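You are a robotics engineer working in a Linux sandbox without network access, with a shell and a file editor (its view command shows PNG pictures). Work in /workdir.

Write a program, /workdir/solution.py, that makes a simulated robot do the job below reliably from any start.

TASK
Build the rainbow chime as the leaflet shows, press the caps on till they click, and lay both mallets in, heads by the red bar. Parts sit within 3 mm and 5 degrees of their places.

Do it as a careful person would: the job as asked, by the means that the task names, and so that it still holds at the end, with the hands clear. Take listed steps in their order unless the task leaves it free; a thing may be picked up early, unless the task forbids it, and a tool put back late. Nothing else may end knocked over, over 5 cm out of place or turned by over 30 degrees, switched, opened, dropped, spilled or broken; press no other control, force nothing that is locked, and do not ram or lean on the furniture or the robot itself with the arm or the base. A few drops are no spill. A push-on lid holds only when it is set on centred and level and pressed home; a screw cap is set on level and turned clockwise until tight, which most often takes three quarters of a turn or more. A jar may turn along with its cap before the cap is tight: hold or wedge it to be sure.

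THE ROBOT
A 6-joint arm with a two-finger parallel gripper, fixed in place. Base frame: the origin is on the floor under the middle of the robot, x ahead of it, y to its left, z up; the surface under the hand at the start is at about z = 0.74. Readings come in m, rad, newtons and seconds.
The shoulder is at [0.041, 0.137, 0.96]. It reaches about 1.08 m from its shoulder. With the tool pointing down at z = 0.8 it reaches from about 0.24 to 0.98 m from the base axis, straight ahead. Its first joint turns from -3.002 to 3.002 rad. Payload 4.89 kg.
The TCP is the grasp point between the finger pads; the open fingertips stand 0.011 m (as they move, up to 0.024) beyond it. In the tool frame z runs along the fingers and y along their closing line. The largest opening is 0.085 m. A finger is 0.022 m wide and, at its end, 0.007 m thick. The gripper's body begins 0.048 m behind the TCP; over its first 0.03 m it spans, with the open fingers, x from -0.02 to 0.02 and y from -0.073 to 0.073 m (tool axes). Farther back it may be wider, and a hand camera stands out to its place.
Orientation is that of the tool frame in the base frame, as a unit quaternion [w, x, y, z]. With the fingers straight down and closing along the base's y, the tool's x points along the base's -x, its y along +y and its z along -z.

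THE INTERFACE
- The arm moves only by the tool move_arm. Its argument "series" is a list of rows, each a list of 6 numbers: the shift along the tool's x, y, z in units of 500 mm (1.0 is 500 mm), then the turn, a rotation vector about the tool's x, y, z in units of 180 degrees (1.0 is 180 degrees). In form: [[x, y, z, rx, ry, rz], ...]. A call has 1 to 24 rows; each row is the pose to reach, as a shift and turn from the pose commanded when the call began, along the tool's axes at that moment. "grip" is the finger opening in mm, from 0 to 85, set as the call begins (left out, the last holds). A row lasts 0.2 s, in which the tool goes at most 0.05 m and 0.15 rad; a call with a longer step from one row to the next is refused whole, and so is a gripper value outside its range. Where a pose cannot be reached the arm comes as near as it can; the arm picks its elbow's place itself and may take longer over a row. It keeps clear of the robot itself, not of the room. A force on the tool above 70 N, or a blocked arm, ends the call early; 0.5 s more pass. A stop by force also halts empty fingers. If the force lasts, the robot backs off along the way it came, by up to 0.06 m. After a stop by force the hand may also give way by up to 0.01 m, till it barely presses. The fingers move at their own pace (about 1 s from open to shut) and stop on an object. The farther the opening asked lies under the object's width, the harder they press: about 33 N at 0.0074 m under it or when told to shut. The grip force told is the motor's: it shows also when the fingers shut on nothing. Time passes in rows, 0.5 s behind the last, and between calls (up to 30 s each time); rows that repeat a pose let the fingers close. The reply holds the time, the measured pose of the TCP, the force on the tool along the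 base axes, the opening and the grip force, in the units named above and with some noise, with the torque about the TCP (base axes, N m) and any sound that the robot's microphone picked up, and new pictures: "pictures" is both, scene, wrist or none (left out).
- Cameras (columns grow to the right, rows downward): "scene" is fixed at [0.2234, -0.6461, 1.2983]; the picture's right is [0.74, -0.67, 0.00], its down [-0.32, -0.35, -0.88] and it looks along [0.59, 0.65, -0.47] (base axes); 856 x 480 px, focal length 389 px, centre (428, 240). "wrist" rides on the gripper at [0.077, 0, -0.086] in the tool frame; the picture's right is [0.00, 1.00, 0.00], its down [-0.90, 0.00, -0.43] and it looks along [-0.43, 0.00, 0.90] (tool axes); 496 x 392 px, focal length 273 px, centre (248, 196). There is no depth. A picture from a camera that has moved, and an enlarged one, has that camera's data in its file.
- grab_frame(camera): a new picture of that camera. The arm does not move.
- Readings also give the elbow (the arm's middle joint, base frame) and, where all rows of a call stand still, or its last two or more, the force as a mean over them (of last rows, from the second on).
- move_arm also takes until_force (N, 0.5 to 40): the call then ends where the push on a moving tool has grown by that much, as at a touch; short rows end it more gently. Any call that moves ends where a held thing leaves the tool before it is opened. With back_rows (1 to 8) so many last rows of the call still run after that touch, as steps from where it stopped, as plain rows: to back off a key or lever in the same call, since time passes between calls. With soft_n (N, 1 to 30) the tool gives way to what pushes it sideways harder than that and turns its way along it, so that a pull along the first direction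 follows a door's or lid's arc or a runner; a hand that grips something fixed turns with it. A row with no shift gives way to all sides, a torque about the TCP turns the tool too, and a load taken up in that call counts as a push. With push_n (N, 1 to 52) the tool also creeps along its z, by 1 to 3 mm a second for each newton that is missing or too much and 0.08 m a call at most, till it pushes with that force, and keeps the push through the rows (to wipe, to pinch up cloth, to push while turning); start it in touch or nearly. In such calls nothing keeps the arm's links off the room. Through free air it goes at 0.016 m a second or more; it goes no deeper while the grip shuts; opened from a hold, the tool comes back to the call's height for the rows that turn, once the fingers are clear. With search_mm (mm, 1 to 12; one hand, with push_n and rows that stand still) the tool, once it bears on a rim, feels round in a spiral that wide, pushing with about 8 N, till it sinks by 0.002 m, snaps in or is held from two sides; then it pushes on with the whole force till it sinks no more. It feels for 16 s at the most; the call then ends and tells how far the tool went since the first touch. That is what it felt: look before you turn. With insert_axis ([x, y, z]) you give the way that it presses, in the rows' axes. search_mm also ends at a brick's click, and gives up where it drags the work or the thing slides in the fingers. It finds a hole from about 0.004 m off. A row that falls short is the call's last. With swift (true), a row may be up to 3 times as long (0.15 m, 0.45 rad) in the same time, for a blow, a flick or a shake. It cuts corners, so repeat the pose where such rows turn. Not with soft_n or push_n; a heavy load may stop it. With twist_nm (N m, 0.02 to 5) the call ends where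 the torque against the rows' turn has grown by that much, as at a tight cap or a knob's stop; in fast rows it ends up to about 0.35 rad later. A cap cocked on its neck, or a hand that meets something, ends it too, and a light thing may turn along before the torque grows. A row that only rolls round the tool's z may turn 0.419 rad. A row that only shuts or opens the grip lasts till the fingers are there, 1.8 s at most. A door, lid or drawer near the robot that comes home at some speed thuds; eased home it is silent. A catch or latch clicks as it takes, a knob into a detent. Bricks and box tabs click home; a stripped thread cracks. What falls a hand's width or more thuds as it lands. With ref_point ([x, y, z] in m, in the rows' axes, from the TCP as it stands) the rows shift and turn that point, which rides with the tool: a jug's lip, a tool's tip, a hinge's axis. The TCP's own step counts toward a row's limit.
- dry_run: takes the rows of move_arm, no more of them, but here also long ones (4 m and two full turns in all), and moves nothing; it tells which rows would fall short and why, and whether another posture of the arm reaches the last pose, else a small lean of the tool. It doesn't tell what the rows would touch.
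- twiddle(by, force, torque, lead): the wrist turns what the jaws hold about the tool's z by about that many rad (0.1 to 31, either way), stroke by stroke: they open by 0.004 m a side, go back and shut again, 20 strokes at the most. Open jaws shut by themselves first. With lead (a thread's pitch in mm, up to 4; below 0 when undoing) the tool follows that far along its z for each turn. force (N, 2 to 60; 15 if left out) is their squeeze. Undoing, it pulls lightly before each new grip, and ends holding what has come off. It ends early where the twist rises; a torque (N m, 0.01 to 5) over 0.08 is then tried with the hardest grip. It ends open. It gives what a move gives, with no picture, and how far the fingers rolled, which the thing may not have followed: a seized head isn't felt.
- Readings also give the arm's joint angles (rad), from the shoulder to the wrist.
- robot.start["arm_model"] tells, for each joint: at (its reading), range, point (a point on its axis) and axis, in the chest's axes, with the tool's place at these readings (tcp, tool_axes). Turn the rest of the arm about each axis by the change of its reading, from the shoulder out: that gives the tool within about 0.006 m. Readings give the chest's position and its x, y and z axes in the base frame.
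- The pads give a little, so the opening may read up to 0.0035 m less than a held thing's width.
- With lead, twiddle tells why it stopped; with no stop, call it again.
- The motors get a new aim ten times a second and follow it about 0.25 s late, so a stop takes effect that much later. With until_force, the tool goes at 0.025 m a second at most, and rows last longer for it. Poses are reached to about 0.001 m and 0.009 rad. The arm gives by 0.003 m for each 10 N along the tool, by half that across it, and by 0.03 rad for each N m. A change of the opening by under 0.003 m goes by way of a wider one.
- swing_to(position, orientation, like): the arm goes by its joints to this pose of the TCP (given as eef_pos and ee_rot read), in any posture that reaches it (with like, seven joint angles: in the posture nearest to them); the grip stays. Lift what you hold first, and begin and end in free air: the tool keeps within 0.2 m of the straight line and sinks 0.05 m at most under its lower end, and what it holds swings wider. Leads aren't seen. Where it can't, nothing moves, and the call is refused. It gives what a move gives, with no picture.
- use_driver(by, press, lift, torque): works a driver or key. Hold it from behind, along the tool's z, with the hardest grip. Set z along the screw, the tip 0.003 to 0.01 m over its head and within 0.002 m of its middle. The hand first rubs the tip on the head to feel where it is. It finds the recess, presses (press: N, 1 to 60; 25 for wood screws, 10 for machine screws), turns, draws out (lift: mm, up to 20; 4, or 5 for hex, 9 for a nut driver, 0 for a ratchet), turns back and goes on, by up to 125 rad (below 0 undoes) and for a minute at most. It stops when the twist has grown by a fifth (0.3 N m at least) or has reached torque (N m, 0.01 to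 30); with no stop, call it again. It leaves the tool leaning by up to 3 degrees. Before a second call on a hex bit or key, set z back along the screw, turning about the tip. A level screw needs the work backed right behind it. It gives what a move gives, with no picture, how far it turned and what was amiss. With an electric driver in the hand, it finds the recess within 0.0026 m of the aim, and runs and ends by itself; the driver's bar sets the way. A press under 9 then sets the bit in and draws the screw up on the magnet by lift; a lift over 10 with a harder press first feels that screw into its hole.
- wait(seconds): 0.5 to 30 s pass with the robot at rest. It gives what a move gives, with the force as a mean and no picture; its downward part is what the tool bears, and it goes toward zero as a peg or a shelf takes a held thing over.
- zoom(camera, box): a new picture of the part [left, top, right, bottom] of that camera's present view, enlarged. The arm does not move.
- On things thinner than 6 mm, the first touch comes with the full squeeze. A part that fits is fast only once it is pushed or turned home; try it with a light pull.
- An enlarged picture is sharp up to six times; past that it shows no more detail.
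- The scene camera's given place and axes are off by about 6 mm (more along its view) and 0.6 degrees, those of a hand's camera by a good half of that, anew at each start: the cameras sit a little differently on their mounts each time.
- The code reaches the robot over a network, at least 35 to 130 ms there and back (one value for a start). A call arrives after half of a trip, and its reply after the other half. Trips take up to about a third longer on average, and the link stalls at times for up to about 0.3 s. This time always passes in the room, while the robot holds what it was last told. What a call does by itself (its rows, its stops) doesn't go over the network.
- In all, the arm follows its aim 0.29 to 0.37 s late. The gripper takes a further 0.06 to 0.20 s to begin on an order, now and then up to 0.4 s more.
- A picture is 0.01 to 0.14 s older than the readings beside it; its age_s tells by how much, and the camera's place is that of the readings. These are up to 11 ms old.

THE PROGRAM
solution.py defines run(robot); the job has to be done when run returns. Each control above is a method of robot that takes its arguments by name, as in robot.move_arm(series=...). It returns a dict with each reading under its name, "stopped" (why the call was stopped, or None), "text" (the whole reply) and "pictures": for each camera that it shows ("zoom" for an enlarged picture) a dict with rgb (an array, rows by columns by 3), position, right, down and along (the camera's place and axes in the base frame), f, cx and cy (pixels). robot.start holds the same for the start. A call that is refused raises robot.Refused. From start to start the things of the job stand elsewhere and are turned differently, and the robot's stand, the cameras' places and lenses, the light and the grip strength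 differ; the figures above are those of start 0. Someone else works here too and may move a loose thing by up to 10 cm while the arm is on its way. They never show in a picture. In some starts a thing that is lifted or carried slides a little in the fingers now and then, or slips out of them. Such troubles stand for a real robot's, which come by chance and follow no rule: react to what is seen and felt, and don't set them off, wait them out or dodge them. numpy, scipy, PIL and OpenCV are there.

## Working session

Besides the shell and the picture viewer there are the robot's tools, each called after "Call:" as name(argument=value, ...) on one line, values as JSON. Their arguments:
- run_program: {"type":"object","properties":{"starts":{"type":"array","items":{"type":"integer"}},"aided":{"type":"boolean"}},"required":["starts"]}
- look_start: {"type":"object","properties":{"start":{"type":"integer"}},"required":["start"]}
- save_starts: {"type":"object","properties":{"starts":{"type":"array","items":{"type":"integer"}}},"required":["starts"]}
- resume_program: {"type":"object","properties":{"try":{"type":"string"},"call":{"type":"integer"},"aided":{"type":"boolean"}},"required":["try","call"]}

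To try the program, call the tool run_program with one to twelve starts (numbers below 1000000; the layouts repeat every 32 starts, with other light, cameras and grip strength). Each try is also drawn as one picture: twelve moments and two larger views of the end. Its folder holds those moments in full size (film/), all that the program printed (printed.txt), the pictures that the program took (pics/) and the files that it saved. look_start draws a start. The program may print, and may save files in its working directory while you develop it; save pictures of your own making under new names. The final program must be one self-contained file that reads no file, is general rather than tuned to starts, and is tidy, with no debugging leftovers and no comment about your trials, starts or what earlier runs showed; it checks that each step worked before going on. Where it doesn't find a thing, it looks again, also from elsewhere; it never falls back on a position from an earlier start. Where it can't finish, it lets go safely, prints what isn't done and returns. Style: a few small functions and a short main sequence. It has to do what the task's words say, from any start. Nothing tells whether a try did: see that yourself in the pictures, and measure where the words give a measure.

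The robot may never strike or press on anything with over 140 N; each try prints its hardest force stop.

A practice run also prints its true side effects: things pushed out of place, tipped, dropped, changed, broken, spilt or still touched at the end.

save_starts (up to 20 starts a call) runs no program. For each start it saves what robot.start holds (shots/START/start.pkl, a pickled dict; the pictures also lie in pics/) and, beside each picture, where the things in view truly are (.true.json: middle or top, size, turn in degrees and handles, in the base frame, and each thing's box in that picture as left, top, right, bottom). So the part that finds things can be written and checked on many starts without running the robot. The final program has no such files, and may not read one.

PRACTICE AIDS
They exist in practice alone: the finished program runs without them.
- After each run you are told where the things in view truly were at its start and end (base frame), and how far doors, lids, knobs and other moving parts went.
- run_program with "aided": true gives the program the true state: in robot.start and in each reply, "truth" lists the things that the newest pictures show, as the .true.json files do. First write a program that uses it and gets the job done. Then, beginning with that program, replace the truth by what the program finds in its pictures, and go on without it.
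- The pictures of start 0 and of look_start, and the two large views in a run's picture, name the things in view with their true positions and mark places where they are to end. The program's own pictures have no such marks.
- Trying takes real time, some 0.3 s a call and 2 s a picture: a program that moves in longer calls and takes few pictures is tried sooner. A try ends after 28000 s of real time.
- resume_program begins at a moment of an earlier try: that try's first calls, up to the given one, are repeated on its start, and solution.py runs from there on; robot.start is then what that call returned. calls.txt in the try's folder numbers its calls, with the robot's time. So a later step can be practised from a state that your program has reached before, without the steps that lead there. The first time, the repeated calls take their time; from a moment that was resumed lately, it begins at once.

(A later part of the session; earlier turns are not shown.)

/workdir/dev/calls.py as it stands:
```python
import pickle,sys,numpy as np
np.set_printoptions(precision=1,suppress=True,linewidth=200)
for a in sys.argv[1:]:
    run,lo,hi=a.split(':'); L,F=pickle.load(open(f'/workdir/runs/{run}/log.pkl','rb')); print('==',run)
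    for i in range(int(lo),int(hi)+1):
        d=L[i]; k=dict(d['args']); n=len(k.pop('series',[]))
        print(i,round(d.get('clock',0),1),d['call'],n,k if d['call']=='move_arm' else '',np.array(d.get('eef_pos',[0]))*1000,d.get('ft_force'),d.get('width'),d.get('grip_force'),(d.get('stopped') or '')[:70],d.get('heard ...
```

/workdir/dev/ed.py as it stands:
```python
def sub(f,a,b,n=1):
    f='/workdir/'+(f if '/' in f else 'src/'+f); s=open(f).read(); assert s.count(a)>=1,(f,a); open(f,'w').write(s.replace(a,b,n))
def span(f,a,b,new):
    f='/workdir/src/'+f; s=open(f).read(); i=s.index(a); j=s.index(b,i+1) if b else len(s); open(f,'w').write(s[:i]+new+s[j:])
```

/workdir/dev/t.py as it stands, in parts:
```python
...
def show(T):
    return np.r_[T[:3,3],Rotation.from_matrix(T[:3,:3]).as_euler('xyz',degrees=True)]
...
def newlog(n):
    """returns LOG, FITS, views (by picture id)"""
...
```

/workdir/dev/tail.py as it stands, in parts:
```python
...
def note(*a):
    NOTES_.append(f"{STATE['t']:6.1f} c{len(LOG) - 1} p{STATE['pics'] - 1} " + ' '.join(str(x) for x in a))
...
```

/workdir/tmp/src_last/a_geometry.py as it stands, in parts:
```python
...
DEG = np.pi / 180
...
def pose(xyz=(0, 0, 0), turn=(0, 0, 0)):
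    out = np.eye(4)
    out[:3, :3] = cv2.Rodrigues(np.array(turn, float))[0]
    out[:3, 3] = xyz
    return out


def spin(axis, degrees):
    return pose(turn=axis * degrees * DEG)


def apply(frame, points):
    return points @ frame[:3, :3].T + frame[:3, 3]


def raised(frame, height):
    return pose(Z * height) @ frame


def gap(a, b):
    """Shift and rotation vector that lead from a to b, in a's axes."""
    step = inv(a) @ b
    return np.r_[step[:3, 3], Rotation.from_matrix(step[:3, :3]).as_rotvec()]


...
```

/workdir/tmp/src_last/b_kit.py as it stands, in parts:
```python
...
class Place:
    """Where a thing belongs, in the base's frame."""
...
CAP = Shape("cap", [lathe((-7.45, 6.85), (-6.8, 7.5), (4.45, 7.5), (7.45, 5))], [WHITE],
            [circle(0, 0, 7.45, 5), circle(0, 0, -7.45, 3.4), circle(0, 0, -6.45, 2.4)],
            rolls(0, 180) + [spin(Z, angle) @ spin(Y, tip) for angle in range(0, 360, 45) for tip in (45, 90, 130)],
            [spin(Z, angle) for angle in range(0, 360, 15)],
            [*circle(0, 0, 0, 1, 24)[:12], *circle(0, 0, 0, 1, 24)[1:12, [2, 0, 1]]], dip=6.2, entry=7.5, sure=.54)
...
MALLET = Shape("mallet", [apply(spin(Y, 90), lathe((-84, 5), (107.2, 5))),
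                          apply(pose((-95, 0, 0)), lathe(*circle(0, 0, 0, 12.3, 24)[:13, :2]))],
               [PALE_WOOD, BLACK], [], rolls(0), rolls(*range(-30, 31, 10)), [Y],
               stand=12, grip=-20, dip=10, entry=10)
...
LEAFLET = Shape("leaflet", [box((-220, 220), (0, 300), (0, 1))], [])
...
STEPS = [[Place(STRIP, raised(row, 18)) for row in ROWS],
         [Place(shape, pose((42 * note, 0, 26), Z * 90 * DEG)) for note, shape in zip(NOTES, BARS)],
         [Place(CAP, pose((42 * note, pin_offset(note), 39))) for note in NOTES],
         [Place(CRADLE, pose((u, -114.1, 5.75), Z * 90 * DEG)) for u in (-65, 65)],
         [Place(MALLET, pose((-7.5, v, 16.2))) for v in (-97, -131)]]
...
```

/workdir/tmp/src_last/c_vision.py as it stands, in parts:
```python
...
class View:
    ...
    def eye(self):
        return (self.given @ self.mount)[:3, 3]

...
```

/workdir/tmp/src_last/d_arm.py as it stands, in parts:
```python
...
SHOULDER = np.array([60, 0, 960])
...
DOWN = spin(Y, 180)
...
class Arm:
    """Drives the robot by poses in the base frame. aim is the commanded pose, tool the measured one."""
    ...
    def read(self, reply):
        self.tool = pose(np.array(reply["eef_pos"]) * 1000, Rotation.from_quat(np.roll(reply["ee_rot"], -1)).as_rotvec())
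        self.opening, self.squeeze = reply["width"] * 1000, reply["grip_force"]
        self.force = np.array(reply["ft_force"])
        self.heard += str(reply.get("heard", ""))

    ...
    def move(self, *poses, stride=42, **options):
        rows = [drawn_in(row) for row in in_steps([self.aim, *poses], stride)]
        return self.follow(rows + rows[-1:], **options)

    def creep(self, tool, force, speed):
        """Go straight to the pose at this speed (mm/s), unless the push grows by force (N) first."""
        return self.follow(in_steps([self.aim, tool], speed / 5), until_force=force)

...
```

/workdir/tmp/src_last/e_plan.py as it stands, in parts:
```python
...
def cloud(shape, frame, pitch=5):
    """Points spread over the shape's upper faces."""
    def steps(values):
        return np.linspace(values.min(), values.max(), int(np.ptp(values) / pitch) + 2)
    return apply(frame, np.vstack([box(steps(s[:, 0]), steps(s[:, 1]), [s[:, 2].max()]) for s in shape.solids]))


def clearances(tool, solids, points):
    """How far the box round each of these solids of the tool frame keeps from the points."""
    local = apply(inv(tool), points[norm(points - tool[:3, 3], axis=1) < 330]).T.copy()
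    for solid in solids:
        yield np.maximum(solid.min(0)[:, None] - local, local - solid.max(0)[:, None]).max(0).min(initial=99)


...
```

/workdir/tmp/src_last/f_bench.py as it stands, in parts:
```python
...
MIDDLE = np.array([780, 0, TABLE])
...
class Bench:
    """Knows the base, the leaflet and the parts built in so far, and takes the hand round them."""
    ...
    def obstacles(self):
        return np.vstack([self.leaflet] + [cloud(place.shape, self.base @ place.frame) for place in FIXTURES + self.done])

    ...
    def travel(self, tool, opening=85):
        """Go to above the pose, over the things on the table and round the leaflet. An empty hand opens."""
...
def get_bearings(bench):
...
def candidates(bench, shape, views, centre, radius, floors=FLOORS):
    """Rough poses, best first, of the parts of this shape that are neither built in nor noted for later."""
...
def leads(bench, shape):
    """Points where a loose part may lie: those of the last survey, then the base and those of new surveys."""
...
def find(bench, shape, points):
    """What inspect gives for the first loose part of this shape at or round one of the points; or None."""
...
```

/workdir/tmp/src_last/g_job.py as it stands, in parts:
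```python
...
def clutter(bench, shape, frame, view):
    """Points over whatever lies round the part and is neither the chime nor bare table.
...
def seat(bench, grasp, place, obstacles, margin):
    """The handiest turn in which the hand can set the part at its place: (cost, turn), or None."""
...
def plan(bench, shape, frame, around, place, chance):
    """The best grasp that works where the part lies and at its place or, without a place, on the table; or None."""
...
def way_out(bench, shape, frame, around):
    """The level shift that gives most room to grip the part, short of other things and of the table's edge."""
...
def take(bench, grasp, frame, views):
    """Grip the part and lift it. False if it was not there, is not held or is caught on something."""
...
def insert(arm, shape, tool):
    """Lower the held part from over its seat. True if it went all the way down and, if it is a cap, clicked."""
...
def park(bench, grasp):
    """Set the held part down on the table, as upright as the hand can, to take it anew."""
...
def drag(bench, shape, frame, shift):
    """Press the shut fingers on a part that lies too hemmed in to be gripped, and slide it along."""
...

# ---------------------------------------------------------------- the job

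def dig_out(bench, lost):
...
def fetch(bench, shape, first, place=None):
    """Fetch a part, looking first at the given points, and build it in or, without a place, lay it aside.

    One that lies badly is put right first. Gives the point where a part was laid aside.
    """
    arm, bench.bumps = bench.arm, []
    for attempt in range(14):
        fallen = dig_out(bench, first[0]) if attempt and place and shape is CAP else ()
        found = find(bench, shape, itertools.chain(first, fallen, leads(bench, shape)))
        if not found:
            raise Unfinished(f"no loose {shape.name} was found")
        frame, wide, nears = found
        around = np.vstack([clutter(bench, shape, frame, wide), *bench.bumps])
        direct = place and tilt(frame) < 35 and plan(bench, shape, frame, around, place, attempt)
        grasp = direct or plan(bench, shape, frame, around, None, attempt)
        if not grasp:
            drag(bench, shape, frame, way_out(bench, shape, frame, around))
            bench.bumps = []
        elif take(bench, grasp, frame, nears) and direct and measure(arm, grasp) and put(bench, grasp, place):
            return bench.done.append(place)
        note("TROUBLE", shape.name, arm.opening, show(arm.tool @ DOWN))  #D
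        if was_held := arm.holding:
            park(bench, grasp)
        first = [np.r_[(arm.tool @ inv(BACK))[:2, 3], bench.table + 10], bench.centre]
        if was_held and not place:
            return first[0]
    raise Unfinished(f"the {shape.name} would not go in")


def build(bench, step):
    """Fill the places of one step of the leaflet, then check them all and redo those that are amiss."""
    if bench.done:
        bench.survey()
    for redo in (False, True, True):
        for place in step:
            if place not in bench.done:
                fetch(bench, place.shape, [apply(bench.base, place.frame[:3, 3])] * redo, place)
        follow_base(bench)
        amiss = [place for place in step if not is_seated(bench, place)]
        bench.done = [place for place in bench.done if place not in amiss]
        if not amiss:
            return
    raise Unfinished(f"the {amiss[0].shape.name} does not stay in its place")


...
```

```bash
cd /workdir; cat dev/ed.py dev/build.py dev/hook_near.py dev/hook_gap.py; cat src/c_vision.py
```

```text
def sub(f,a,b,n=1):
    f='/workdir/'+(f if '/' in f else 'src/'+f); s=open(f).read(); assert s.count(a)>=1,(f,a); open(f,'w').write(s.replace(a,b,n))
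def span(f,a,b,new):
    f='/workdir/src/'+f; s=open(f).read(); i=s.index(a); j=s.index(b,i+1) if b else len(s); open(f,'w').write(s[:i]+new+s[j:])
import glob,sys
src=''.join(open(f).read() for f in sorted(glob.glob('/workdir/src/*.py')))
if len(sys.argv)>1 and sys.argv[1]=='final':
    src=''.join(l for l in src.splitlines(True) if not l.rstrip().endswith('#D'))
else:
    src+=open('/workdir/dev/tail.py').read()
    for f in sys.argv[1:]: src+=open(f).read()
open('/workdir/solution.py','w').write(src); compile(src,'solution.py','exec'); print(len(src.splitlines()),'lines')


# ---- development only: let chosen parts fall near where they were taken, among their neighbours
NEAR = None
_put = put
def put(bench, grasp, place):
    global NEAR
    arm = bench.arm
    if NEAR is None:
        R = np.random.default_rng(int(abs(bench.base[:3, 3].sum()) * 1000))
        NEAR = {'R': R, 'left': [STEPS[0][0], STEPS[1][R.integers(0, 2)], STEPS[1][R.integers(2, 6)], STEPS[2][R.integers(0, 3)], STEPS[4][0]]}
    if place not in NEAR['left']:
        return _put(bench, grasp, place)
    NEAR['left'].remove(place)
    R = NEAR['R']
    part = arm.tool @ grasp.hold
    side = part[:3, 1] * R.choice([-1, 1]) * R.uniform(10, 45) + part[:3, 0] * R.uniform(-15, 15)
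    if place.shape is MALLET: side[0] = max(side[0], -10)
    tool = drawn_in(pose(side * (1, 1, 0) + Z * R.uniform(10, 50)) @ arm.aim @ spin(Z, R.uniform(-15, 15)))
    arm.move(tool); arm.grip(min(grasp.width + 25, 85))
    note('DROP', place.shape.name, side.round())
    return False


# ---- development only: let caps fall into the gaps between bars, to practise getting them out
GAPS = None
_put = put
def put(bench, grasp, place):
    global GAPS
    arm = bench.arm
    if GAPS is None:
        GAPS = {'R': np.random.default_rng(int(abs(bench.base[:3, 3].sum()) * 1000)), 'left': [STEPS[2][0], STEPS[2][3]]}
    if place not in GAPS['left']:
        return _put(bench, grasp, place)
    GAPS['left'].remove(place)
    R, k = GAPS['R'], STEPS[2].index(place)
    x = 42 * (R.integers(k, 6) - 3) + 21 + R.uniform(-2, 2)
    found = seat(bench, grasp, place, bench.obstacles(), -1)
    tool = bench.base @ pose((x, R.uniform(-12, 12), 52)) @ found[1] @ inv(grasp.hold)
    bench.travel(tool); arm.move(tool); arm.grip(40); arm.move(raised(tool, 20))
    note('DROP', place.shape.name, 'over', apply(inv(bench.base), arm.tool[:3, 3]).round())
    return False
del STEPS[3:]


# ---------------------------------------------------------------- pictures

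def camera_turn(picture):
    return Rotation.from_matrix(np.array([picture[name] for name in ("right", "down", "along")]).T).as_rotvec()


class View:
    """A wrist picture with the hand's state. mount, shared by all views, leads from the TCP to the camera."""

    def __init__(self, picture, tool, opening, mount):
        self.given = pose(tool[:3, 3], camera_turn(picture))
        self.focal, self.centre = picture["f"], np.array([picture["cx"], picture["cy"]]) - .5
        self.tool, self.opening, self.mount = tool, opening, mount
        self.rgb = cv2.GaussianBlur(picture["rgb"].astype(np.float32), (0, 0), .6)
        self.tone = (self.rgb - .6 * self.rgb.mean(2, keepdims=True)) / np.percentile(self.rgb, 70)
        self.raw = picture["rgb"]  #D

    @property
    def eye(self):
        return (self.given @ self.mount)[:3, 3]

    def project(self, points, step=np.zeros(6)):
        local = apply(inv(self.given @ self.mount @ pose(step[:3], step[3:])), points)
        return local[..., :2] / np.maximum(local[..., 2:], 5) * self.focal + self.centre

    def hidden(self, screens=()):
        """The mask of the pixels on or near the fingers, the screens and the picture's rim."""
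        solids = [apply(self.tool, solid) for solid in fingers(self.opening)] + list(screens)
        return cv2.dilate(self.cover(solids), np.ones((7, 7), np.uint8), borderValue=1)

    def cover(self, solids):
        """The mask of the pixels that these solids fill."""
        mask = np.zeros(self.rgb.shape[:2], np.uint8)
        for solid in solids:
            cv2.fillConvexPoly(mask, cv2.convexHull(np.int32(self.project(solid) * 8)), 1, shift=3)
        return mask

    @cached_property
    def hsv(self):
        """Hue (-30 to 330), saturation and value, with the grey table taken as neutral and of value 1."""
        pixels = self.rgb[self.hidden() == 0]
        grey = pixels[(np.ptp(pixels, axis=1) < .22 * pixels.max(1)) & (pixels.max(1) > 35)]
        hsv = cv2.cvtColor(self.rgb / np.median(grey if len(grey) > 500 else pixels.mean(1), axis=0), cv2.COLOR_RGB2HSV)
        hsv[..., 0] = (hsv[..., 0] + 30) % 360 - 30
        return hsv


def sample(image, pixels, outside=0):
    flat = np.float32(pixels).reshape(-1, pixels.shape[-2], 2)
    values = cv2.remap(image, flat, None, cv2.INTER_LINEAR, borderValue=outside)
    return values.reshape(pixels.shape[:-1] + image.shape[2:])


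def likeness(view, colour):
    """From 0 to 1, how well each pixel has the colour."""
    return np.float32(np.prod([np.interp(view.hsv[..., i], ramp, (0, 1, 1, 0)) for i, ramp in enumerate(colour)], axis=0))


def colour_share(shape, frame, view):
    """How much of the shape in this pose has the shape's colours. Each fifth of a long one must have them."""
    like = np.max([likeness(view, colour) for colour in shape.colours], axis=0)
    shown = view.cover(shape.at(frame)) > view.hidden()
    cuts = np.linspace(-.5, .5, 6 if shape in (STRIP, MALLET) else 2)
    pieces = [apply(frame, box(ends, (-.5, .5), (-.5, .5)) * shape.size) for ends in zip(cuts, cuts[1:])]
    shares = [like[shown & (view.cover([piece]) > 0)] for piece in pieces]
    return gmean([share.mean() + .01 for share in shares if len(share) > 20] or [.01])


def floor_grid(centre, radius, pitch):
    steps = np.arange(-radius, radius + 1, pitch)
    return centre + steps[None, :, None] * X + steps[:, None, None] * Y


def from_above(views, images, grid, screens=()):
    """The images laid on the grid's points, the nearest view counting most; nearly 0 where none shows a point."""
    total, weight = .08e-9, 1e-9
    for view, image in zip(views, images):
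        pixels = view.project(grid)
        near = np.float32(300 / norm(grid - view.eye, axis=-1)) ** 4
        shown = near * (sample(1 - view.hidden(screens), pixels) > 0)
        total, weight = total + shown * sample(image, pixels), weight + shown
    return np.float32(total / weight)


def template(shape, turn, pitch):
    """Masks, with the shape's origin in the middle, of its footprint and of the rim round that."""
    half = int(norm(shape.corners, axis=1).max() / pitch + 16 / pitch)
    inside = np.zeros((2 * half + 1,) * 2, np.uint8)
    for solid in shape.at(turn):
        cv2.fillConvexPoly(inside, cv2.convexHull(np.int32((solid[:, :2] / pitch + half) * 8)), 1, shift=3)
    away = cv2.distanceTransform(1 - inside, cv2.DIST_L2, 3) * pitch
    return inside > 0, (away > 3) & (away < 13)


def contrast(shape, turn, pitch, maps, at):
    """How well the shape stands out at a cell: in its own colours, unlike each side of its rim, on the table."""
    inside, rim = template(shape, turn, pitch)
    *likes, grey = [cv2.getRectSubPix(image, inside.shape, (float(at[1]), float(at[0]))) for image in maps]
    local = apply(inv(turn), floor_grid(0, len(inside) // 2 * pitch, pitch)) - shape.corners.mean(0) * Y
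    side = np.where(abs(local[..., 0]) - shape.size[0] / 2 > abs(local[..., 1]) - shape.size[1] / 2,
                    2 * np.sign(local[..., 0]), np.sign(local[..., 1]))
    owns, steps = [], []
    for like, zone in zip(likes, [local[..., 0] > -80, local[..., 0] < -84] if shape is MALLET else [True]):
        sides = [rim & zone & (side == which) for which in (-2, -1, 1, 2)]
        around = [like[cells].mean() for cells in sides if cells.any()]
        owns.append(like[inside & zone].mean())
        steps.append(owns[-1] - (np.mean(around) + max(around)) / 2)
    return min(*owns, np.mean(steps)) * (.4 + .6 * grey[rim].mean())


def spot(shape, views, centre, radius, screens=()):
    """Rough poses of the upright shape round a point on its floor, by its colours: (score, pose), best first."""
    pitch = 4 if shape is BASE else 2
    radius = (radius + shape.size[0] / 2) // pitch * pitch
    grid = floor_grid(centre - Z * shape.corners[:, 2].min(), radius, pitch)
    maps = [from_above(views, [likeness(view, colour) for view in views], grid, screens) for colour in shape.colours + [GREY]]
    like = np.max(maps[:-1], axis=0)
    best, angles = np.zeros(like.shape), np.zeros(like.shape)
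    step = 360 if shape is CAP else np.clip(60 * shape.size[1] / shape.size[0], 3, 6)
    for angle in np.arange(0, 360 if shape in (MALLET, BASE) else 180, step):
        inside, rim = template(shape, spin(Z, angle), pitch)
        score = cv2.filter2D(like, -1, np.float32(inside / inside.sum() - rim / rim.sum()))
        angles[score > best] = angle
        best = np.maximum(best, score)
    found = []
    while len(found) < (80 if shape is CAP else 16) and best.max() > .1:
        at = np.unravel_index(best.argmax(), best.shape)
        turn = spin(Z, angles[at])
        found.append((contrast(shape, turn, pitch, maps, at), pose(grid[at]) @ turn))
        best[(abs(apply(inv(found[-1][1]), grid)) < np.maximum(shape.size * (.5, .7, .7), 14)).all(-1)] = 0
    return sorted([item for item in found if item[0] > .08], key=lambda item: -item[0])


# ---------------------------------------------------------------- fitting a shape to the edges in pictures

def along_loop(loop, pixels, spacing):
    """Evenly spaced points on a closed line, and its normals in the picture."""
    steps = np.roll(pixels, -1, axis=0) - pixels
    ends = np.r_[0, np.cumsum(norm(steps, axis=1))]
    count = int(np.clip(ends[-1] / spacing, 12, 250))
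    at = (np.arange(count) + .5) * ends[-1] / count
    side = np.searchsorted(ends, at) - 1
    share = ((at - ends[side]) / np.diff(ends)[side])[:, None]
    return loop[side] * (1 - share) + np.roll(loop, -1, axis=0)[side] * share, unit(steps[side, ::-1] * (1, -1))


def outline(shape, frame, view, hidden):
    """The shape's visible edge points in its own frame, their normals in the picture and their groups."""
    filled = view.cover(shape.at(frame))
    points, normals, groups = [], [], []
    height = apply(inv(frame), view.eye)[2]
    facing = [mark for mark in shape.marks if height * np.copysign(1, mark[0, 2]) > 20]
    for index, loop in enumerate(shape.solids + facing):
        pixels, is_solid = view.project(apply(frame, loop)), index < len(shape.solids)
        order = cv2.convexHull(np.float32(pixels), returnPoints=False)[:, 0]
        where, normal = along_loop(loop[order], pixels[order], 4)
        at = view.project(apply(frame, where))
        keep = sample(hidden, at, 1) == 0
        if is_solid:
            keep &= sample(filled, at + 2 * normal) == 0
        lengthwise = unit(view.project(apply(frame, where + X)) - at)
        points.append(where[keep])
        normals.append(normal[keep])
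        groups.append((abs((lengthwise * normal).sum(1)) > .7)[keep] if is_solid else np.full(keep.sum(), 2))
    return np.vstack(points), np.vstack(normals), np.concatenate(groups)


def find_edges(view, pixels, normals, reach):
    """For each pixel, the offset of the likeliest edge along its normal, and how clear that edge is (0 to 1)."""
    offsets = np.arange(-reach - 2, reach + 2.1, .5)
    profile = sample(view.tone, pixels[:, None] + offsets[:, None] * normals[:, None])
    slope = norm(gaussian_filter1d(profile, 1.2, axis=1, order=1, mode="nearest"), axis=2) * 2
    before, here, after = slope[:, :-2], slope[:, 1:-1], slope[:, 2:]
    offsets = offsets[1:-1]
    clear = here / (here + .02) * (here >= before) * (here >= after) * (abs(offsets) <= reach)
    at = np.arange(len(pixels)), (clear * np.sqrt(here) * np.exp(-(offsets / reach) ** 2)).argmax(1)
    fine = .25 * (before[at] - after[at]) / (before[at] - 2 * here[at] + after[at] - 1e-9)
    return offsets[at[1]] + np.clip(fine, -.25, .25), clear[at]


def match(shape, frame, view, hidden, reach):
    points, normals, groups = outline(shape, frame, view, hidden)
    if len(points) < 12:
        return None
    pixels = view.project(apply(frame, points))
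    offsets, clear = find_edges(view, pixels, normals, reach)
    agree = clear * np.exp(-(offsets / 1.3) ** 2)
    support = np.mean([agree[groups == group].mean() for group in range(3) if (groups == group).sum() > 3])
    return dict(view=view, points=points, normals=normals, edges=pixels + offsets[:, None] * normals,
                weights=clear * 6 / np.sqrt(len(points) + 30), support=support)


def misses(matches, frame, camera=np.zeros(6)):
    """How far the shape's outline in this pose lies from the matched edges, in pixels."""
    return np.concatenate([((m["view"].project(apply(frame, m["points"]), camera) - m["edges"]) * m["normals"]).sum(1)
                           for m in matches])


def solve(matches, place, step, spread, slack):
    """A robust Gauss-Newton step. place(step) gives the thing's pose; step[6:], if any, moves the camera."""
    probes = step + np.vstack([np.zeros(len(step)), np.diag(spread * 1e-3)])
    miss, *near = [misses(matches, place(probe), probe[6:] if len(step) > 6 else np.zeros(6)) for probe in probes]
    slopes = (np.array(near) - miss).T * 1e3
    weights = np.concatenate([m["weights"] for m in matches]) ** 2 / .3 ** 2
    change = np.zeros(len(step))
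    for _ in range(4):
        robust = weights / (1 + ((miss + slopes @ change) / slack) ** 2)
        change = -np.linalg.solve(slopes.T * robust @ slopes + np.eye(len(step)), slopes.T * robust @ miss + step / spread)
    return step + change * spread


def best_of(fits):
    return max(fits, key=lambda item: item[1])


def fit(shape, view, guess, spread, tries, screens=(), axes=np.eye(3), enough=.7):
    """The pose near the guess that suits the edges in the view best, and its support (0 to 1).

    spread is how far off the guess may be along and about the axes (mm, degrees); screens may hide the shape.
    """
    spread, hidden, best = np.array(spread) * np.repeat([1, DEG], 3), view.hidden(screens), (guess, 0)
    for attempt in range(tries):
        step = RANDOM.normal(size=6) * spread * np.clip((attempt - 2) / 6, 0, 1)
        for reach in (22, 14, 9, 6, 4, 3, 2, 2)[5 if attempt == 0 else 2 * (attempt % 2):]:
            if found := match(shape, nudged(guess, step, axes), view, hidden, reach):
                step = solve([found], lambda s: nudged(guess, s[:6], axes), step, spread, reach / 4)
        found = match(shape, nudged(guess, step, axes), view, hidden, 5)
        if found and found["support"] > best[1]:
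            best = nudged(guess, step, axes), found["support"]
        if best[1] > enough:
            break
    return best


def fit_all(shape, views, guess, spread, tries, screens=()):
    """Like fit, for several views: each is fitted alone, and they lose support if no one pose suits them all."""
    fits = [fit(shape, view, guess, spread, tries, screens) for view in views]
    lead = best_of(fits)
    fits = [best_of([own, fit(shape, view, lead[0], spread, tries, screens)]) if own[1] < lead[1] - .1 else own
            for view, own in zip(views, fits)]
    seen = [match(shape, frame, view, view.hidden(screens), 2) for view, (frame, _) in zip(views, fits)]
    if None in seen:
        return guess, 0
    step, spread = np.zeros(6), np.array(spread) * np.repeat([1, DEG], 3)
    for slack in (40, 10, 3, 2):
        step = solve(seen, lambda s: nudged(lead[0], s), step, spread, slack)
    frame = nudged(lead[0], step)
    discord = max(np.mean(abs(misses([m], frame) - misses([m], own))) * norm(own[:3, 3] - m["view"].eye) / m["view"].focal
                  for m, (own, _) in zip(seen, fits))
    return frame, np.mean([support for _, support in fits]) / (1 + (discord / 1.5) ** 4)


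def best_twin(shape, views, found, screens=()):
    """The fit that was found, or that of a look-alike pose if its edges and colours suit the views better."""
    twins = [fit_all(shape, views, found[0] @ twin, (2, 2, 2, .3, .3, .5), 3, screens) for twin in shape.twins]
    if not twins:
        return found
    return max([found] + twins, key=lambda item: item[1] * sum(colour_share(shape, item[0], view) for view in views))


def recognise(shape, views, guesses, screens):
    """The pose and support of a part near one of the upright guesses, on whatever side it lies and however it leans.

    screens(pose) gives what may hide a part in that pose.
    """
    def refined(guess, spread, tries):
        return best_twin(shape, views, fit_all(shape, views, guess, spread, tries, screens(guess)), screens(guess))

    level, loose, fits = (2, 2, 3, .3, .3, 4), (3, 3, 4, 10, 10, 10), []
    for guess in guesses:
        fits.append(refined(guess, level, 8))
        if fits[-1][1] > .68:
            return fits[-1]
    rough = [fit(shape, views[-1], raised(guess @ rest, shape.corners[:, 2].min() - lowest(rest, shape.solids)), loose,
                 max(4, 40 // len(shape.rests)), screens(guess)) for guess in guesses[:2] for rest in shape.rests]
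    for frame, _ in sorted(rough, key=lambda item: -item[1])[:4]:
        frame, support = refined(frame, loose, 10)
        fits.append((frame, support - .05 - .05 * (tilt(frame) > 30)))
    return best_of(fits)
```

```bash
cd /workdir; cat > dev/far.py <<'E'
import glob,re,numpy as np
seen={}
for d in sorted(glob.glob('runs/0*/notes.txt')):
    s=int(d.split('start')[1].split('/')[0])%32; t=open(d).read()
    b=re.search(r' base \[\s*(\S+)\s+(\S+)\s+\S+\s+\S+\s+\S+\s+(\S+?)\s*\]',t)
    c=[(float(m[1]),float(m[2])) for m in re.finditer(r'inspect cap \[\s*(\S+)\s+(\S+)\s.*\] (\S+)',t) if float(m[3])>.6]
    if b and len(c)==7 and s not in seen: seen[s]=(b.groups(),np.min(c,0).round(),np.max(c,0).round())
for k in sorted(seen): print(k,*seen[k])
E
python dev/far.py; ls shots | wc -l
```

```text
0 ('799.2', '160.6', '-98.') [ 654. -322.] [ 884. -149.]
2 ('733.1', '124.6', '88.3') [ 572. -311.] [1002. -109.]
3 ('758.1', '92.3', '-88.4') [ 598. -389.] [973. -76.]
4 ('761.3', '94.9', '-80.5') [ 643. -303.] [ 960. -146.]
5 ('853.5', '120.7', '-80.') [ 686. -333.] [ 983. -189.]
7 ('817.1', '86.4', '-100.8') [ 675. -330.] [ 952. -130.]
8 ('780.9', '120.8', '-91.5') [ 638. -300.] [ 795. -216.]
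10 ('812.5', '-17.4', '-93.4') [ 710. -485.] [ 894. -203.]
11 ('799.', '118.', '88.7') [ 723. -321.] [ 973. -214.]
12 ('899.1', '4.9', '-91.6') [ 765. -465.] [ 981. -324.]
13 ('730.1', '-26.3', '-91.6') [ 626. -469.] [ 922. -280.]
14 ('931.3', '10.6', '-95.9') [ 814. -462.] [1000. -292.]
15 ('798.', '5.8', '-87.2') [ 623. -439.] [ 931. -260.]
16
```

```bash
cd /workdir; cp -r src tmp/src_1845; cat > tmp/e1.py <<'E'
import sys; sys.path.insert(0,'/workdir/dev')
from ed import *
sub('g_job.py','''# ---------------------------------------------------------------- the job
''','''def rake(bench, shape, frame):
    """Sweep a part that lies out of reach toward the robot with a mallet's stick, and lay the mallet aside."""
    arm, found = bench.arm, find(bench, MALLET, leads(bench, MALLET))
    heading = np.arctan2(*(frame[:3, 3] - SHOULDER)[1::-1]) / DEG
    for slant in (-45, 45, -30, 30) if found else ():
        stick = pose(np.r_[frame[:2, 3], bench.table + 7.5]) @ spin(Z, heading + slant)
        inward = stick[:3, 1] * np.sign(slant)
        behind = inward * (min((apply(frame, shape.corners) - frame[:3, 3]) @ inward) - 12)
        start = pose(behind) @ stick @ spin(Y, 4) @ pose(-85 * X)
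        place = Place(MALLET, inv(bench.base) @ start)
        is_clear = min(clearances(start, MALLET.solids, bench.obstacles())) > 3
        if grasp := is_clear and plan(bench, MALLET, found[0], clutter(bench, MALLET, *found[:2]), place, 0):
            tool = start @ seat(bench, grasp, place, bench.obstacles(), 1)[1] @ inv(grasp.hold)
            note("rake", slant, show(tool @ DOWN))  #D
            if take(bench, grasp, found[0], found[2]) and bench.travel(tool) and arm.creep(raised(tool, 20), 5, 25):
                arm.creep(tool, 3, 8)
                arm.creep(pose(inward * 90) @ raised(arm.aim, 1), 6, 25)
                note("raked", arm.tool[:3, 3] - tool[:3, 3], arm.force)  #D
            return park(bench, grasp) if arm.holding else None


# ---------------------------------------------------------------- the job
''')
sub('g_job.py','''        if not grasp:
            drag(bench, shape, frame, way_out(bench, shape, frame, around))
''','''        if not grasp and norm(frame[:3, 3] - SHOULDER) > 1050:
            rake(bench, shape, frame)
            first = [frame[:3, 3]]
            continue
        if not grasp:
            drag(bench, shape, frame, way_out(bench, shape, frame, around))
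''')
sub('g_job.py','''def build(bench, step):''','''def in_order(bench, step):
    """The step's places. Caps go on farthest from their heap first, so that none is carried over capped bars."""
    heap = candidates(bench, CAP, bench.views, MIDDLE, 560, ())[:len(step)] if step[0].shape is CAP else []
    return sorted(step, key=lambda place: -sum(norm(gap(cap, bench.base @ place.frame)[:3]) for cap in heap))


def build(bench, step):''')
sub('g_job.py','''        for place in step:
            if place not in bench.done:
                fetch''','''        for place in in_order(bench, step):
            if place not in bench.done:
                fetch''')
E
python tmp/e1.py; cat > dev/hook_rake.py <<'E'


# ---- development only: go on from a chime that lacks its last cap
def _run(robot):
    bench = Bench(Arm(robot))
    bench.done = STEPS[0] + STEPS[1] + STEPS[2][:6]
    bench.base = None
    arm = bench.arm
    arm.move(raised(arm.aim, 80))
    get_bearings(bench)
    for step in STEPS[2:]:
        build(bench, step)
    bench.travel(bench.arm.aim)
E
cat dev/t.py | head -40; sed -n '858,864p' runs/024_start73/calls.txt | cut -c1-120
```

```text
"""offline helpers on top of the real sources"""
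import glob,pickle,sys,os,time,json
src=''.join(open(f).read() for f in sorted(glob.glob('/workdir/src/*.py')))
open('/workdir/tmp/prog.py','w').write(src)
sys.path.insert(0,'/workdir/tmp')
from prog import *
import prog
prog.note=lambda *a: print(*a) if VERB else None
prog.show=lambda T: T[:3,3]
VERB=0
np.set_printoptions(precision=2,suppress=True,linewidth=200)
M0=pose((2.543,.62,1.61),(.43e-3,2.46e-3,4.75e-3))
def load(n): return pickle.load(open(glob.glob(f'/workdir/runs/{n}*/log.pkl')[0],'rb'))
def toolpose(r):
    q=r['ee_rot']; return pose(np.array(r['eef_pos'])*1000,Rotation.from_quat([*q[1:],q[0]]).as_rotvec())
def oldviews(L,mount):
    p=L[0]['pictures']['wrist']; mount=pose(pose(turn=camera_turn(p))[:3,:3].T@(np.array(p['position'])-L[0]['eef_pos'])*1000)@mount
    out=[]
    for r in L:
        if 'eef_pos' in r: last=r
        for k,p in r['pictures'].items():
            if k!='scene':
                v=View(p,toolpose(last),last['width']*1000,mount); v.tag=r['tag']; v.raw=p['rgb']; v.truth=r.get('truth'); v.kind=k; out.append(v)
    return out
def save(n,ims,cols=3):
    if isinstance(ims,list):
        h=max(i.shape[0] for i in ims); w=max(i.shape[1] for i in ims); cols=min(cols,len(ims))
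        W=np.zeros((h*((len(ims)+cols-1)//cols),w*cols,3),np.uint8)
        for k,i in enumerate(ims): W[k//cols*h:k//cols*h+i.shape[0],k%cols*w:k%cols*w+i.shape[1]]=i
        ims=W
    cv2.imwrite('/workdir/tmp/'+n+'.png',ims[...,::-1])
def overlay(v,shape=None,T=None,screens=(),txt='',crop=False,size=(496,392),hand=False):
    im=v.raw.copy(); s=1; o=np.zeros(2)
    if shape is not None:
        hid=v.hidden(screens); m=match(shape,T,v,hid,2)
        px=v.project(apply(T,shape.corners))
        if crop:
            lo,hi=np.clip(px.min(0)-12,0,[495,391]),np.clip(px.max(0)+12,0,[495,391]); s=min(size[0]/(hi[0]-lo[0]+1),size[1]/(hi[1]-lo[1]+1),8); o=(lo+hi)/2-np.array(size)/2/s
    if not crop or shape is None: s=size[0]/496
    im=cv2.warpAffine(im,np.array([[s,0,-o[0]*s],[0,s,-o[1]*s]]),size,flags=cv2.INTER_CUBIC)
858 1162.8 s move_arm
859 1165.4 s move_arm
860 1166.7 s move_arm
861 1168.3 s move_arm
862 1171.7 s move_arm
863 1171.7 s grab_frame
864 1173.8 s move_arm
```

```bash
cd /workdir/dev; cat > w12.py <<'E'
from t import *
from types import SimpleNamespace as NS
L,F,V=newlog('024_start73'); prog.VERB=0
b=Bench(NS(holding=False,tool=np.eye(4))); b.base=[f for f in F if f['shape']=='base' and f['out'][1]>.5][-1]['out'][0]
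b.done=STEPS[0]+STEPS[1]; b.leaflet=cloud(LEAFLET,pose((972,-127,740),-Z*90*DEG)@pose(-15*Y,X*70*DEG),15)
for yaw in (90,-90):
  M=pose((600,-27,757.5),Z*yaw*DEG)
  for xy in [(1046,-523),(1075,-540),(1130,350),(1000,-620),(1020,-470)]:
    frame=pose((*xy,747.5)); shape=CAP; out=[]
    heading = np.arctan2(*(frame[:3, 3] - SHOULDER)[1::-1]) / DEG
    for slant in (-45,45,-30,30):
        t=time.time()
        stick = pose(np.r_[frame[:2, 3], b.table + 7.5]) @ spin(Z, heading + slant)
        inward = stick[:3, 1] * np.sign(slant)
        behind = inward * (min((apply(frame, shape.corners) - frame[:3, 3]) @ inward) - 12)
        start = pose(behind) @ stick @ spin(Y, 4) @ pose(-85 * X)
        place = Place(MALLET, inv(b.base) @ start)
        g=plan(b,MALLET,M,np.zeros((0,3)),place,0)
        out.append((slant,g and (round(g.cost),round(inv(g.hold)[0,3])),round(time.time()-t)))
    print(yaw,xy,round(norm(frame[:2,3]-SHOULDER[:2])),out)
E
timeout 550 python w12.py
```

```text
90 (1046, -523) 1116 [(-45, (5, -48), 6), (45, (6, -49), 6), (-30, (5, -49), 4), (30, (4, -25), 4)]
90 (1075, -540) 1150 [(-45, (13, -75), 15), (45, (9, -77), 12), (-30, (6, -51), 9), (30, (7, -52), 9)]
90 (1130, 350) 1126 [(-45, (6, -49), 7), (45, (6, -51), 8), (-30, (5, -49), 5), (30, (5, -51), 5)]
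90 (1000, -620) 1126 [(-45, (6, -49), 7), (45, (6, -51), 7), (-30, (5, -49), 5), (30, (5, -51), 5)]
90 (1020, -470) 1069 [(-45, (6, -20), 7), (45, (2, -23), 1), (-30, (2, -21), 2), (30, (1, -23), 1)]
-90 (1046, -523) 1116 [(-45, (5, -48), 5), (45, (6, -49), 6), (-30, (5, -49), 3), (30, (4, -25), 4)]
-90 (1075, -540) 1150 [(-45, (13, -75), 15), (45, (9, -77), 12), (-30, (6, -51), 9), (30, (7, -52), 9)]
-90 (1130, 350) 1126 [(-45, (6, -49), 7), (45, (6, -51), 8), (-30, (5, -49), 4), (30, (5, -51), 4)]
-90 (1000, -620) 1126 [(-45, (6, -49), 6), (45, (6, -51), 7), (-30, (5, -49), 4), (30, (5, -51), 5)]
-90 (1020, -470) 1069 [(-45, (6, -20), 6), (45, (2, -23), 1), (-30, (3, -22), 1), (30, (1, -23), 1)]
```

```bash
cd /workdir; cat > tmp/e2.py <<'E'
import sys; sys.path.insert(0,'/workdir/dev')
from ed import *
span('g_job.py','def rake(','# ---------------------------------------------------------------- the job','''def rake(bench, shape, frame):
    """Sweep a part that lies out of reach toward the robot with a mallet's stick, and lay the mallet aside."""
    arm, obstacles, found = bench.arm, bench.obstacles(), find(bench, MALLET, leads(bench, MALLET))
    heading = np.arctan2(frame[1, 3], frame[0, 3]) / DEG
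    for slant in np.copysign(1, heading) * np.array([-45, 45, -30, 30]) if found else ():
        stick = pose(np.r_[frame[:2, 3], bench.table + 7.5]) @ spin(Z, heading + slant)
        inward = stick[:3, 1] * np.sign(slant)
        behind = min(apply(frame, shape.corners) @ inward) - frame[:3, 3] @ inward - 12
        start, end = [pose(inward * (behind + way)) @ stick @ spin(Y, 4) @ pose(-85 * X) for way in (0, 100)]
        place = Place(MALLET, inv(bench.base) @ start)
        is_clear = all(min(clearances(at, MALLET.solids, obstacles)) > 3 for at in (start, end))
        if grasp := is_clear and plan(bench, MALLET, found[0], clutter(bench, MALLET, *found[:2]), place, 0):
            tool = start @ seat(bench, grasp, place, obstacles, 1)[1] @ inv(grasp.hold)
            note("rake", slant, show(tool @ DOWN))  #D
            if take(bench, grasp, found[0], found[2]) and bench.travel(tool) and arm.creep(raised(tool, 20), 5, 25):
                arm.creep(tool, 3, 8)
                arm.creep(pose(inward * 100) @ arm.aim, 6, 25)
                note("raked", arm.tool[:3, 3] - tool[:3, 3], arm.force)  #D
            return park(bench, grasp) if arm.holding else None


''')
E
python tmp/e2.py; cd dev; python build.py hook_rake.py
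```

```text
1392 lines
```

Call:
resume_program(try="024_start73", call=861, aided=true)

```text
start 73: the program ran to its end; ended at 1168 s after 0 calls; force stops 0; side effects: none; picture: runs/025_start73/film.png
truly, at the start (base frame, m): chime base middle [0.788, -0.06, 0.769], turned -91.0 degrees; cork strip middle [0.762, -0.267, 0.754], turned 0.0 degrees; cork strip middle [0.762, -0.314, 0.754], turned 0.0 degrees; red chime bar middle [0.848, 0.23, 0.754], turned -106.0 degrees; orange chime bar middle [0.704, 0.271, 0.754], turned -106.0 degrees; yellow chime bar middle [0.944, 0.203, 0.754], turned -106.0 degrees; green chime bar middle [0.752, 0.258, 0.754], turned -106.0 degrees; teal chime bar middle [0.656, 0.285, 0.754], turned -106.0 degrees; blue chime bar middle [0.896, 0.216, 0.754], turned -106.0 degrees; purple chime bar middle [0.8, 0.244, 0.754], turned -106.0 degrees; mallet cradle middle [0.634, -0.366, 0.754], turned 73.0 degrees; mallet cradle middle [0.715, -0.447, 0.754], turned 119.0 degrees; chime mallet middle [0.581, -0.027, 0.764], turned -91.0 degrees; chime mallet middle [0.618, -0.027, 0.764], turned -91.0 degrees; pin cap middle [0.889, -0.393, 0.747], turned -19.0 degrees; pin cap middle [1.0, -0.464, 0.747], turned 172.0 degrees
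truly, at the end (base frame, m): chime base middle [0.788, -0.06, 0.769], turned -91.0 degrees; cork strip middle [0.862, -0.061, 0.776], turned -93.0 degrees; cork strip middle [0.795, -0.06, 0.776], turned -88.0 degrees; red chime bar middle [0.829, 0.066, 0.784], turned 179.0 degrees; orange chime bar middle [0.829, 0.023, 0.784], turned 179.0 degrees; yellow chime bar middle [0.829, -0.019, 0.784], turned 179.0 degrees; green chime bar middle [0.828, -0.06, 0.784], turned 179.0 degrees; teal chime bar middle [0.828, -0.102, 0.784], turned 179.0 degrees; blue chime bar middle [0.827, -0.144, 0.784], turned 179.0 degrees; purple chime bar middle [0.827, -0.187, 0.784], turned 179.0 degrees; mallet cradle middle [0.634, -0.366, 0.754], turned 73.0 degrees; mallet cradle middle [0.715, -0.447, 0.754], turned 119.0 degrees; chime mallet middle [0.581, -0.027, 0.764], turned -91.0 degrees; chime mallet middle [0.618, -0.027, 0.764], turned -91.0 degrees; pin cap middle [0.861, -0.061, 0.797], turned -4.0 degrees; pin cap middle [1.046, -0.523, 0.747], turned -176.0 degrees
Traceback (most recent call last):
  File "solution.py", line 1374, in run
    try: _run(Spy(robot))
         ~~~~^^^^^^^^^^^^
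  File "solution.py", line 1384, in _run
    bench = Bench(Arm(robot))
                  ~~~^^^^^^^
  File "solution.py", line 550, in __init__
    picture = robot.start["pictures"]["wrist"]
              ~~~~~~~~~~~~~~~~~~~~~~~^^^^^^^^^
KeyError: 'wrist'

troubles 0 calls 1
```

```bash
cd /workdir/dev; sed -i 's/^    bench = Bench(Arm(robot))/    robot.start = {**robot.wait(seconds=1), "pictures": robot.grab_frame(camera="wrist")["pictures"]}\n    bench = Bench(Arm(robot))/' hook_rake.py; python build.py hook_rake.py
```

```text
1393 lines
```

Call:
resume_program(try="024_start73", call=861, aided=true)

```text
start 73: the program ran to its end; ended at 1674 s after 350 calls; force stops 0; side effects: none; picture: runs/026_start73/film.png
truly, at the start (base frame, m): chime base middle [0.788, -0.06, 0.769], turned -91.0 degrees; cork strip middle [0.762, -0.267, 0.754], turned 0.0 degrees; cork strip middle [0.762, -0.314, 0.754], turned 0.0 degrees; red chime bar middle [0.848, 0.23, 0.754], turned -106.0 degrees; orange chime bar middle [0.704, 0.271, 0.754], turned -106.0 degrees; yellow chime bar middle [0.944, 0.203, 0.754], turned -106.0 degrees; green chime bar middle [0.752, 0.258, 0.754], turned -106.0 degrees; teal chime bar middle [0.656, 0.285, 0.754], turned -106.0 degrees; blue chime bar middle [0.896, 0.216, 0.754], turned -106.0 degrees; purple chime bar middle [0.8, 0.244, 0.754], turned -106.0 degrees; mallet cradle middle [0.634, -0.366, 0.754], turned 73.0 degrees; mallet cradle middle [0.715, -0.447, 0.754], turned 119.0 degrees; chime mallet middle [0.581, -0.027, 0.764], turned -91.0 degrees; chime mallet middle [0.618, -0.027, 0.764], turned -91.0 degrees; pin cap middle [0.889, -0.393, 0.747], turned -19.0 degrees; pin cap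 middle [1.0, -0.464, 0.747], turned 172.0 degrees
truly, at the end (base frame, m): chime base middle [0.788, -0.06, 0.769], turned -91.0 degrees; cork strip middle [0.862, -0.061, 0.776], turned -93.0 degrees; cork strip middle [0.795, -0.06, 0.776], turned -88.0 degrees; red chime bar middle [0.829, 0.066, 0.784], turned 179.0 degrees; orange chime bar middle [0.829, 0.023, 0.784], turned 179.0 degrees; yellow chime bar middle [0.829, -0.019, 0.784], turned 179.0 degrees; green chime bar middle [0.828, -0.06, 0.784], turned 179.0 degrees; teal chime bar middle [0.828, -0.102, 0.784], turned 179.0 degrees; blue chime bar middle [0.827, -0.144, 0.784], turned 179.0 degrees; purple chime bar middle [0.827, -0.187, 0.784], turned 179.0 degrees; mallet cradle middle [0.715, 0.006, 0.764], turned 89.0 degrees; mallet cradle middle [0.713, -0.124, 0.764], turned 89.0 degrees; chime mallet middle [0.732, -0.052, 0.774], turned -91.0 degrees; chime mallet middle [0.697, -0.052, 0.774], turned -91.0 degrees; pin cap middle [0.861, -0.061, 0.797], turned -4.0 degrees; pin cap middle [0.854, -0.187, 0.797], turned -157.0 degrees
troubles 1 calls 351
```

```bash
cd /workdir; grep -E "rake|plan|TROUBLE|park|inspect|STOP|HEARD" runs/026_start73/notes.txt | cut -c1-150 | head -24
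```

```text
1251.4 c65 p33 inspect cap [1046.8 -523.4  747.6   -0.1   -0.1    2.7] 0.77
1251.4 c65 p33 plan cap True
1251.4 c65 p33 plan cap False
1266.7 c71 p37 inspect mallet [581.2 -26.3 763.8  -0.    0.2 -90.6] 0.76
1266.7 c71 p37 plan mallet True [583.   23.1 782.5  -4.3 -18.  -89.3] [0. 1. 0.] 5.4 10.7
1266.7 c71 p37 rake 45.0 [ 923.4 -574.2  771.4  -34.6  -11.1   28.7]
1293.8 c87 p44 inspect cap [1045.9 -523.   748.3   -0.1   -0.2    1.9] 0.78
1293.8 c87 p44 plan cap True
1293.8 c87 p44 plan cap False
1306.2 c93 p48 inspect mallet [617.6 -27.  764.2  -0.1   0.6 -90.5] 0.81
1306.2 c93 p48 plan mallet True [619.6  49.3 781.9  -4.3 -18.  -89.2] [0. 1. 0.] 8.2 11.3
1306.2 c93 p48 rake 45.0 [ 897.2 -583.1  772.1  -34.7  -11.4   28.9]
1344.9 c106 p49 raked [-32.23  94.71  -0.77] [ 0.8  0.  -0.8]
1344.9 c106 p49 park [653.  164.1 800.8   0.   -6.    0. ] part [723.9 164.2 767.5   4.   12.6   0. ] 13
1359.2 c111 p49 parked [ 0.67 -0.62 -1.8 ] [-1.  -0.1  0.4]
1371.2 c123 p55 inspect cap [1017.4 -435.2  747.8    0.1   -0.2   -0.5] 0.76
1371.2 c123 p55 plan cap True [1008.7 -432.8  767.8    0.1  -40.   -15.6] [0.26 0.97 0.  ] 6.4 11.0
1407.3 c150 p65 TROUBLE cap 14.9 [782.6 -60.  982.9   0.   -0.1  -4.6]
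1407.3 c150 p65 park [624.3 132.4 770.    0.  -24.    0. ] part [627.9 132.3 748.4   4.9  15.3  15.8] 16
1415.5 c153 p65 parked [-0.35 -0.32  0.88] [-0.6  0.6  0.1]
1423.0 c162 p69 inspect cap [625.8 132.5 748.3  -0.1  -0.4  -3.3] 0.79
1423.0 c162 p69 plan cap True [625.7 132.5 765.8   0.   -0.  -18.3] [0.26 0.97 0.  ] 0.6 0.6
1488.8 c217 p94 inspect cradle [ 633.9 -366.3  752.9    0.5   -0.2  162.8] 0.65
1488.8 c217 p94 plan cradle True [ 634.  -366.1  772.1   -0.5   -0.   -17.2] [-0. -1. -0.] 0.1 0.2
```

View /workdir/runs/026_start73/film.png

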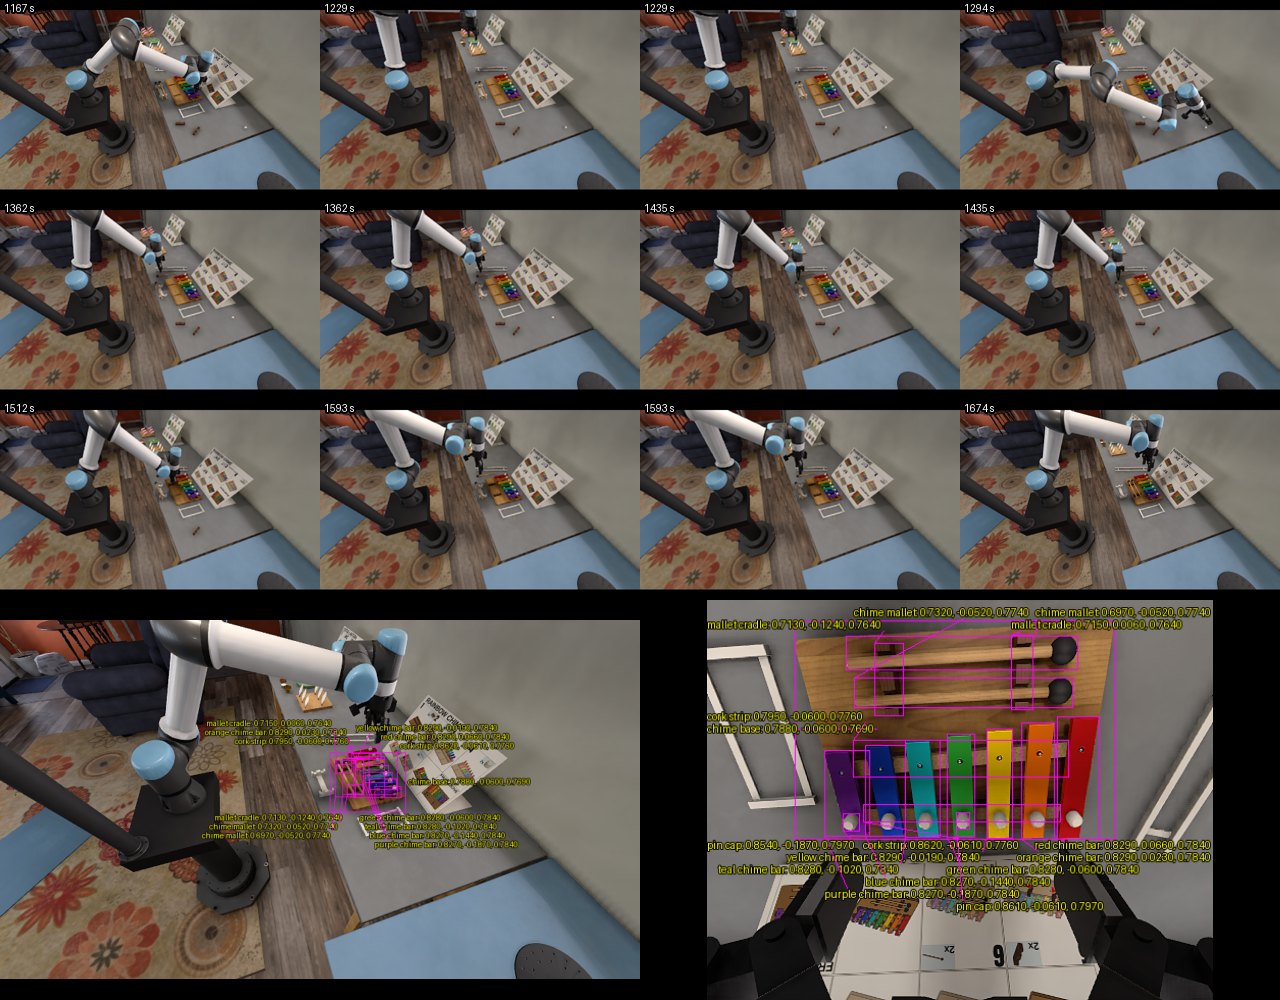

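```bash
cd /workdir; awk '($1>1266 && $1<1292) || ($1>1371 && $1<1408)' runs/026_start73/notes.txt | grep -v spot | cut -c1-170; python dev/calls.py 026_start73:72:82
```

```text
1266.7 c71 p37 inspect mallet [581.2 -26.3 763.8  -0.    0.2 -90.6] 0.76
1266.7 c71 p37 plan mallet True [583.   23.1 782.5  -4.3 -18.  -89.3] [0. 1. 0.] 5.4 10.7
1266.7 c71 p37 rake 45.0 [ 923.4 -574.2  771.4  -34.6  -11.1   28.7]
1280.1 c74 p38 pregrasp [-0.1  -0.23  0.08] 0.76 [-0.08 -0.14  0.4  -0.   -0.02 -0.03] 0.78
1285.0 c77 p38 blocked on the way down [ -0.24   0.98 -12.49]
1371.2 c123 p55 inspect cap [1017.4 -435.2  747.8    0.1   -0.2   -0.5] 0.76
1371.2 c123 p55 plan cap True [1008.7 -432.8  767.8    0.1  -40.   -15.6] [0.26 0.97 0.  ] 6.4 11.0
1376.9 c126 p56 pregrasp [ 0.43 -0.18 -0.51] 0.72 [ 0.48 -0.11 -0.47 -0.07  0.02 -2.43] 0.74
1384.4 c131 p56 gripped 14.9 23.8 [ 0.46  0.34 -0.38] [-0.3  0.7  0.6]
1386.1 c133 p57 hold [-0.61  0.18  0.17] [-0.   -0.07 -0.36] [0.82] 0.82 14.9
1390.6 c136 p58 base check [-0.  0.  0.  0. -0.  0.] 0
1393.1 c138 p59 overview [ 0.07  0.07  0.01 -0.    0.   -0.02] 0.85
1395.4 c140 p60 base check [ 0.  0.  0. -0. -0. -0.] 0
1397.8 c142 p61 overview [-0.35 -0.24  0.01 -0.    0.   -0.  ] 0.86
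1400.1 c144 p62 base check [ 0.  0.  0. -0.  0. -0.] 0
1402.5 c146 p63 overview [ 0.32 -0.02  0.03 -0.    0.    0.01] 0.85
1404.7 c148 p64 base check [ 0. -0.  0. -0.  0. -0.] 0
1407.3 c150 p65 overview [-0.2   0.14  0.02 -0.   -0.    0.  ] 0.85
1407.3 c150 p65 TROUBLE cap 14.9 [782.6 -60.  982.9   0.   -0.1  -4.6]
1407.3 c150 p65 park [624.3 132.4 770.    0.  -24.    0. ] part [627.9 132.3 748.4   4.9  15.3  15.8] 16
== 026_start73
72 1278.5 move_arm 13 {'grip': 21.0} [586.9  34.8 831.8] [0.3, 0.8, 0.8] 0.0216 0.0  
73 1280.1 move_arm 4 {'until_force': 10} [587.1  34.7 815. ] [-0.2, 0.4, -0.3] 0.0216 0.0  
74 0 zoom 0  [0] None None None  
75 1281.3 move_arm 2 {} [587.1  34.7 815.1] [-0.4, 0.1, 0.8] 0.0216 0.2  
76 1282.7 move_arm 3 {} [585.9  33.9 816.2] [-0.6, 0.7, 0.4] 0.0216 0.0  
77 1285.0 move_arm 9 {'until_force': 10} [584.8  26.8 794.7] [-1.0, -1.0, 2.6] 0.021 0.1 stopped in row 9: the force on the tool changed by as much as was aske 
78 1286.2 move_arm 2 {} [586.9  34.9 815.7] [-0.3, 0.4, -0.1] 0.0217 0.1  
79 0 grab_frame 0  [0] None None None  
80 1287.5 move_arm 2 {} [587.5  33.6 843. ] [-0.4, 0.0, 0.8] 0.0217 0.0  
81 1291.5 move_arm 16 {'grip': 85.0} [ 894.8 -448.8  998.7] [-0.4, 0.8, -0.1] 0.0852 0.1  
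82 0 grab_frame 0  [0] None None None  
```

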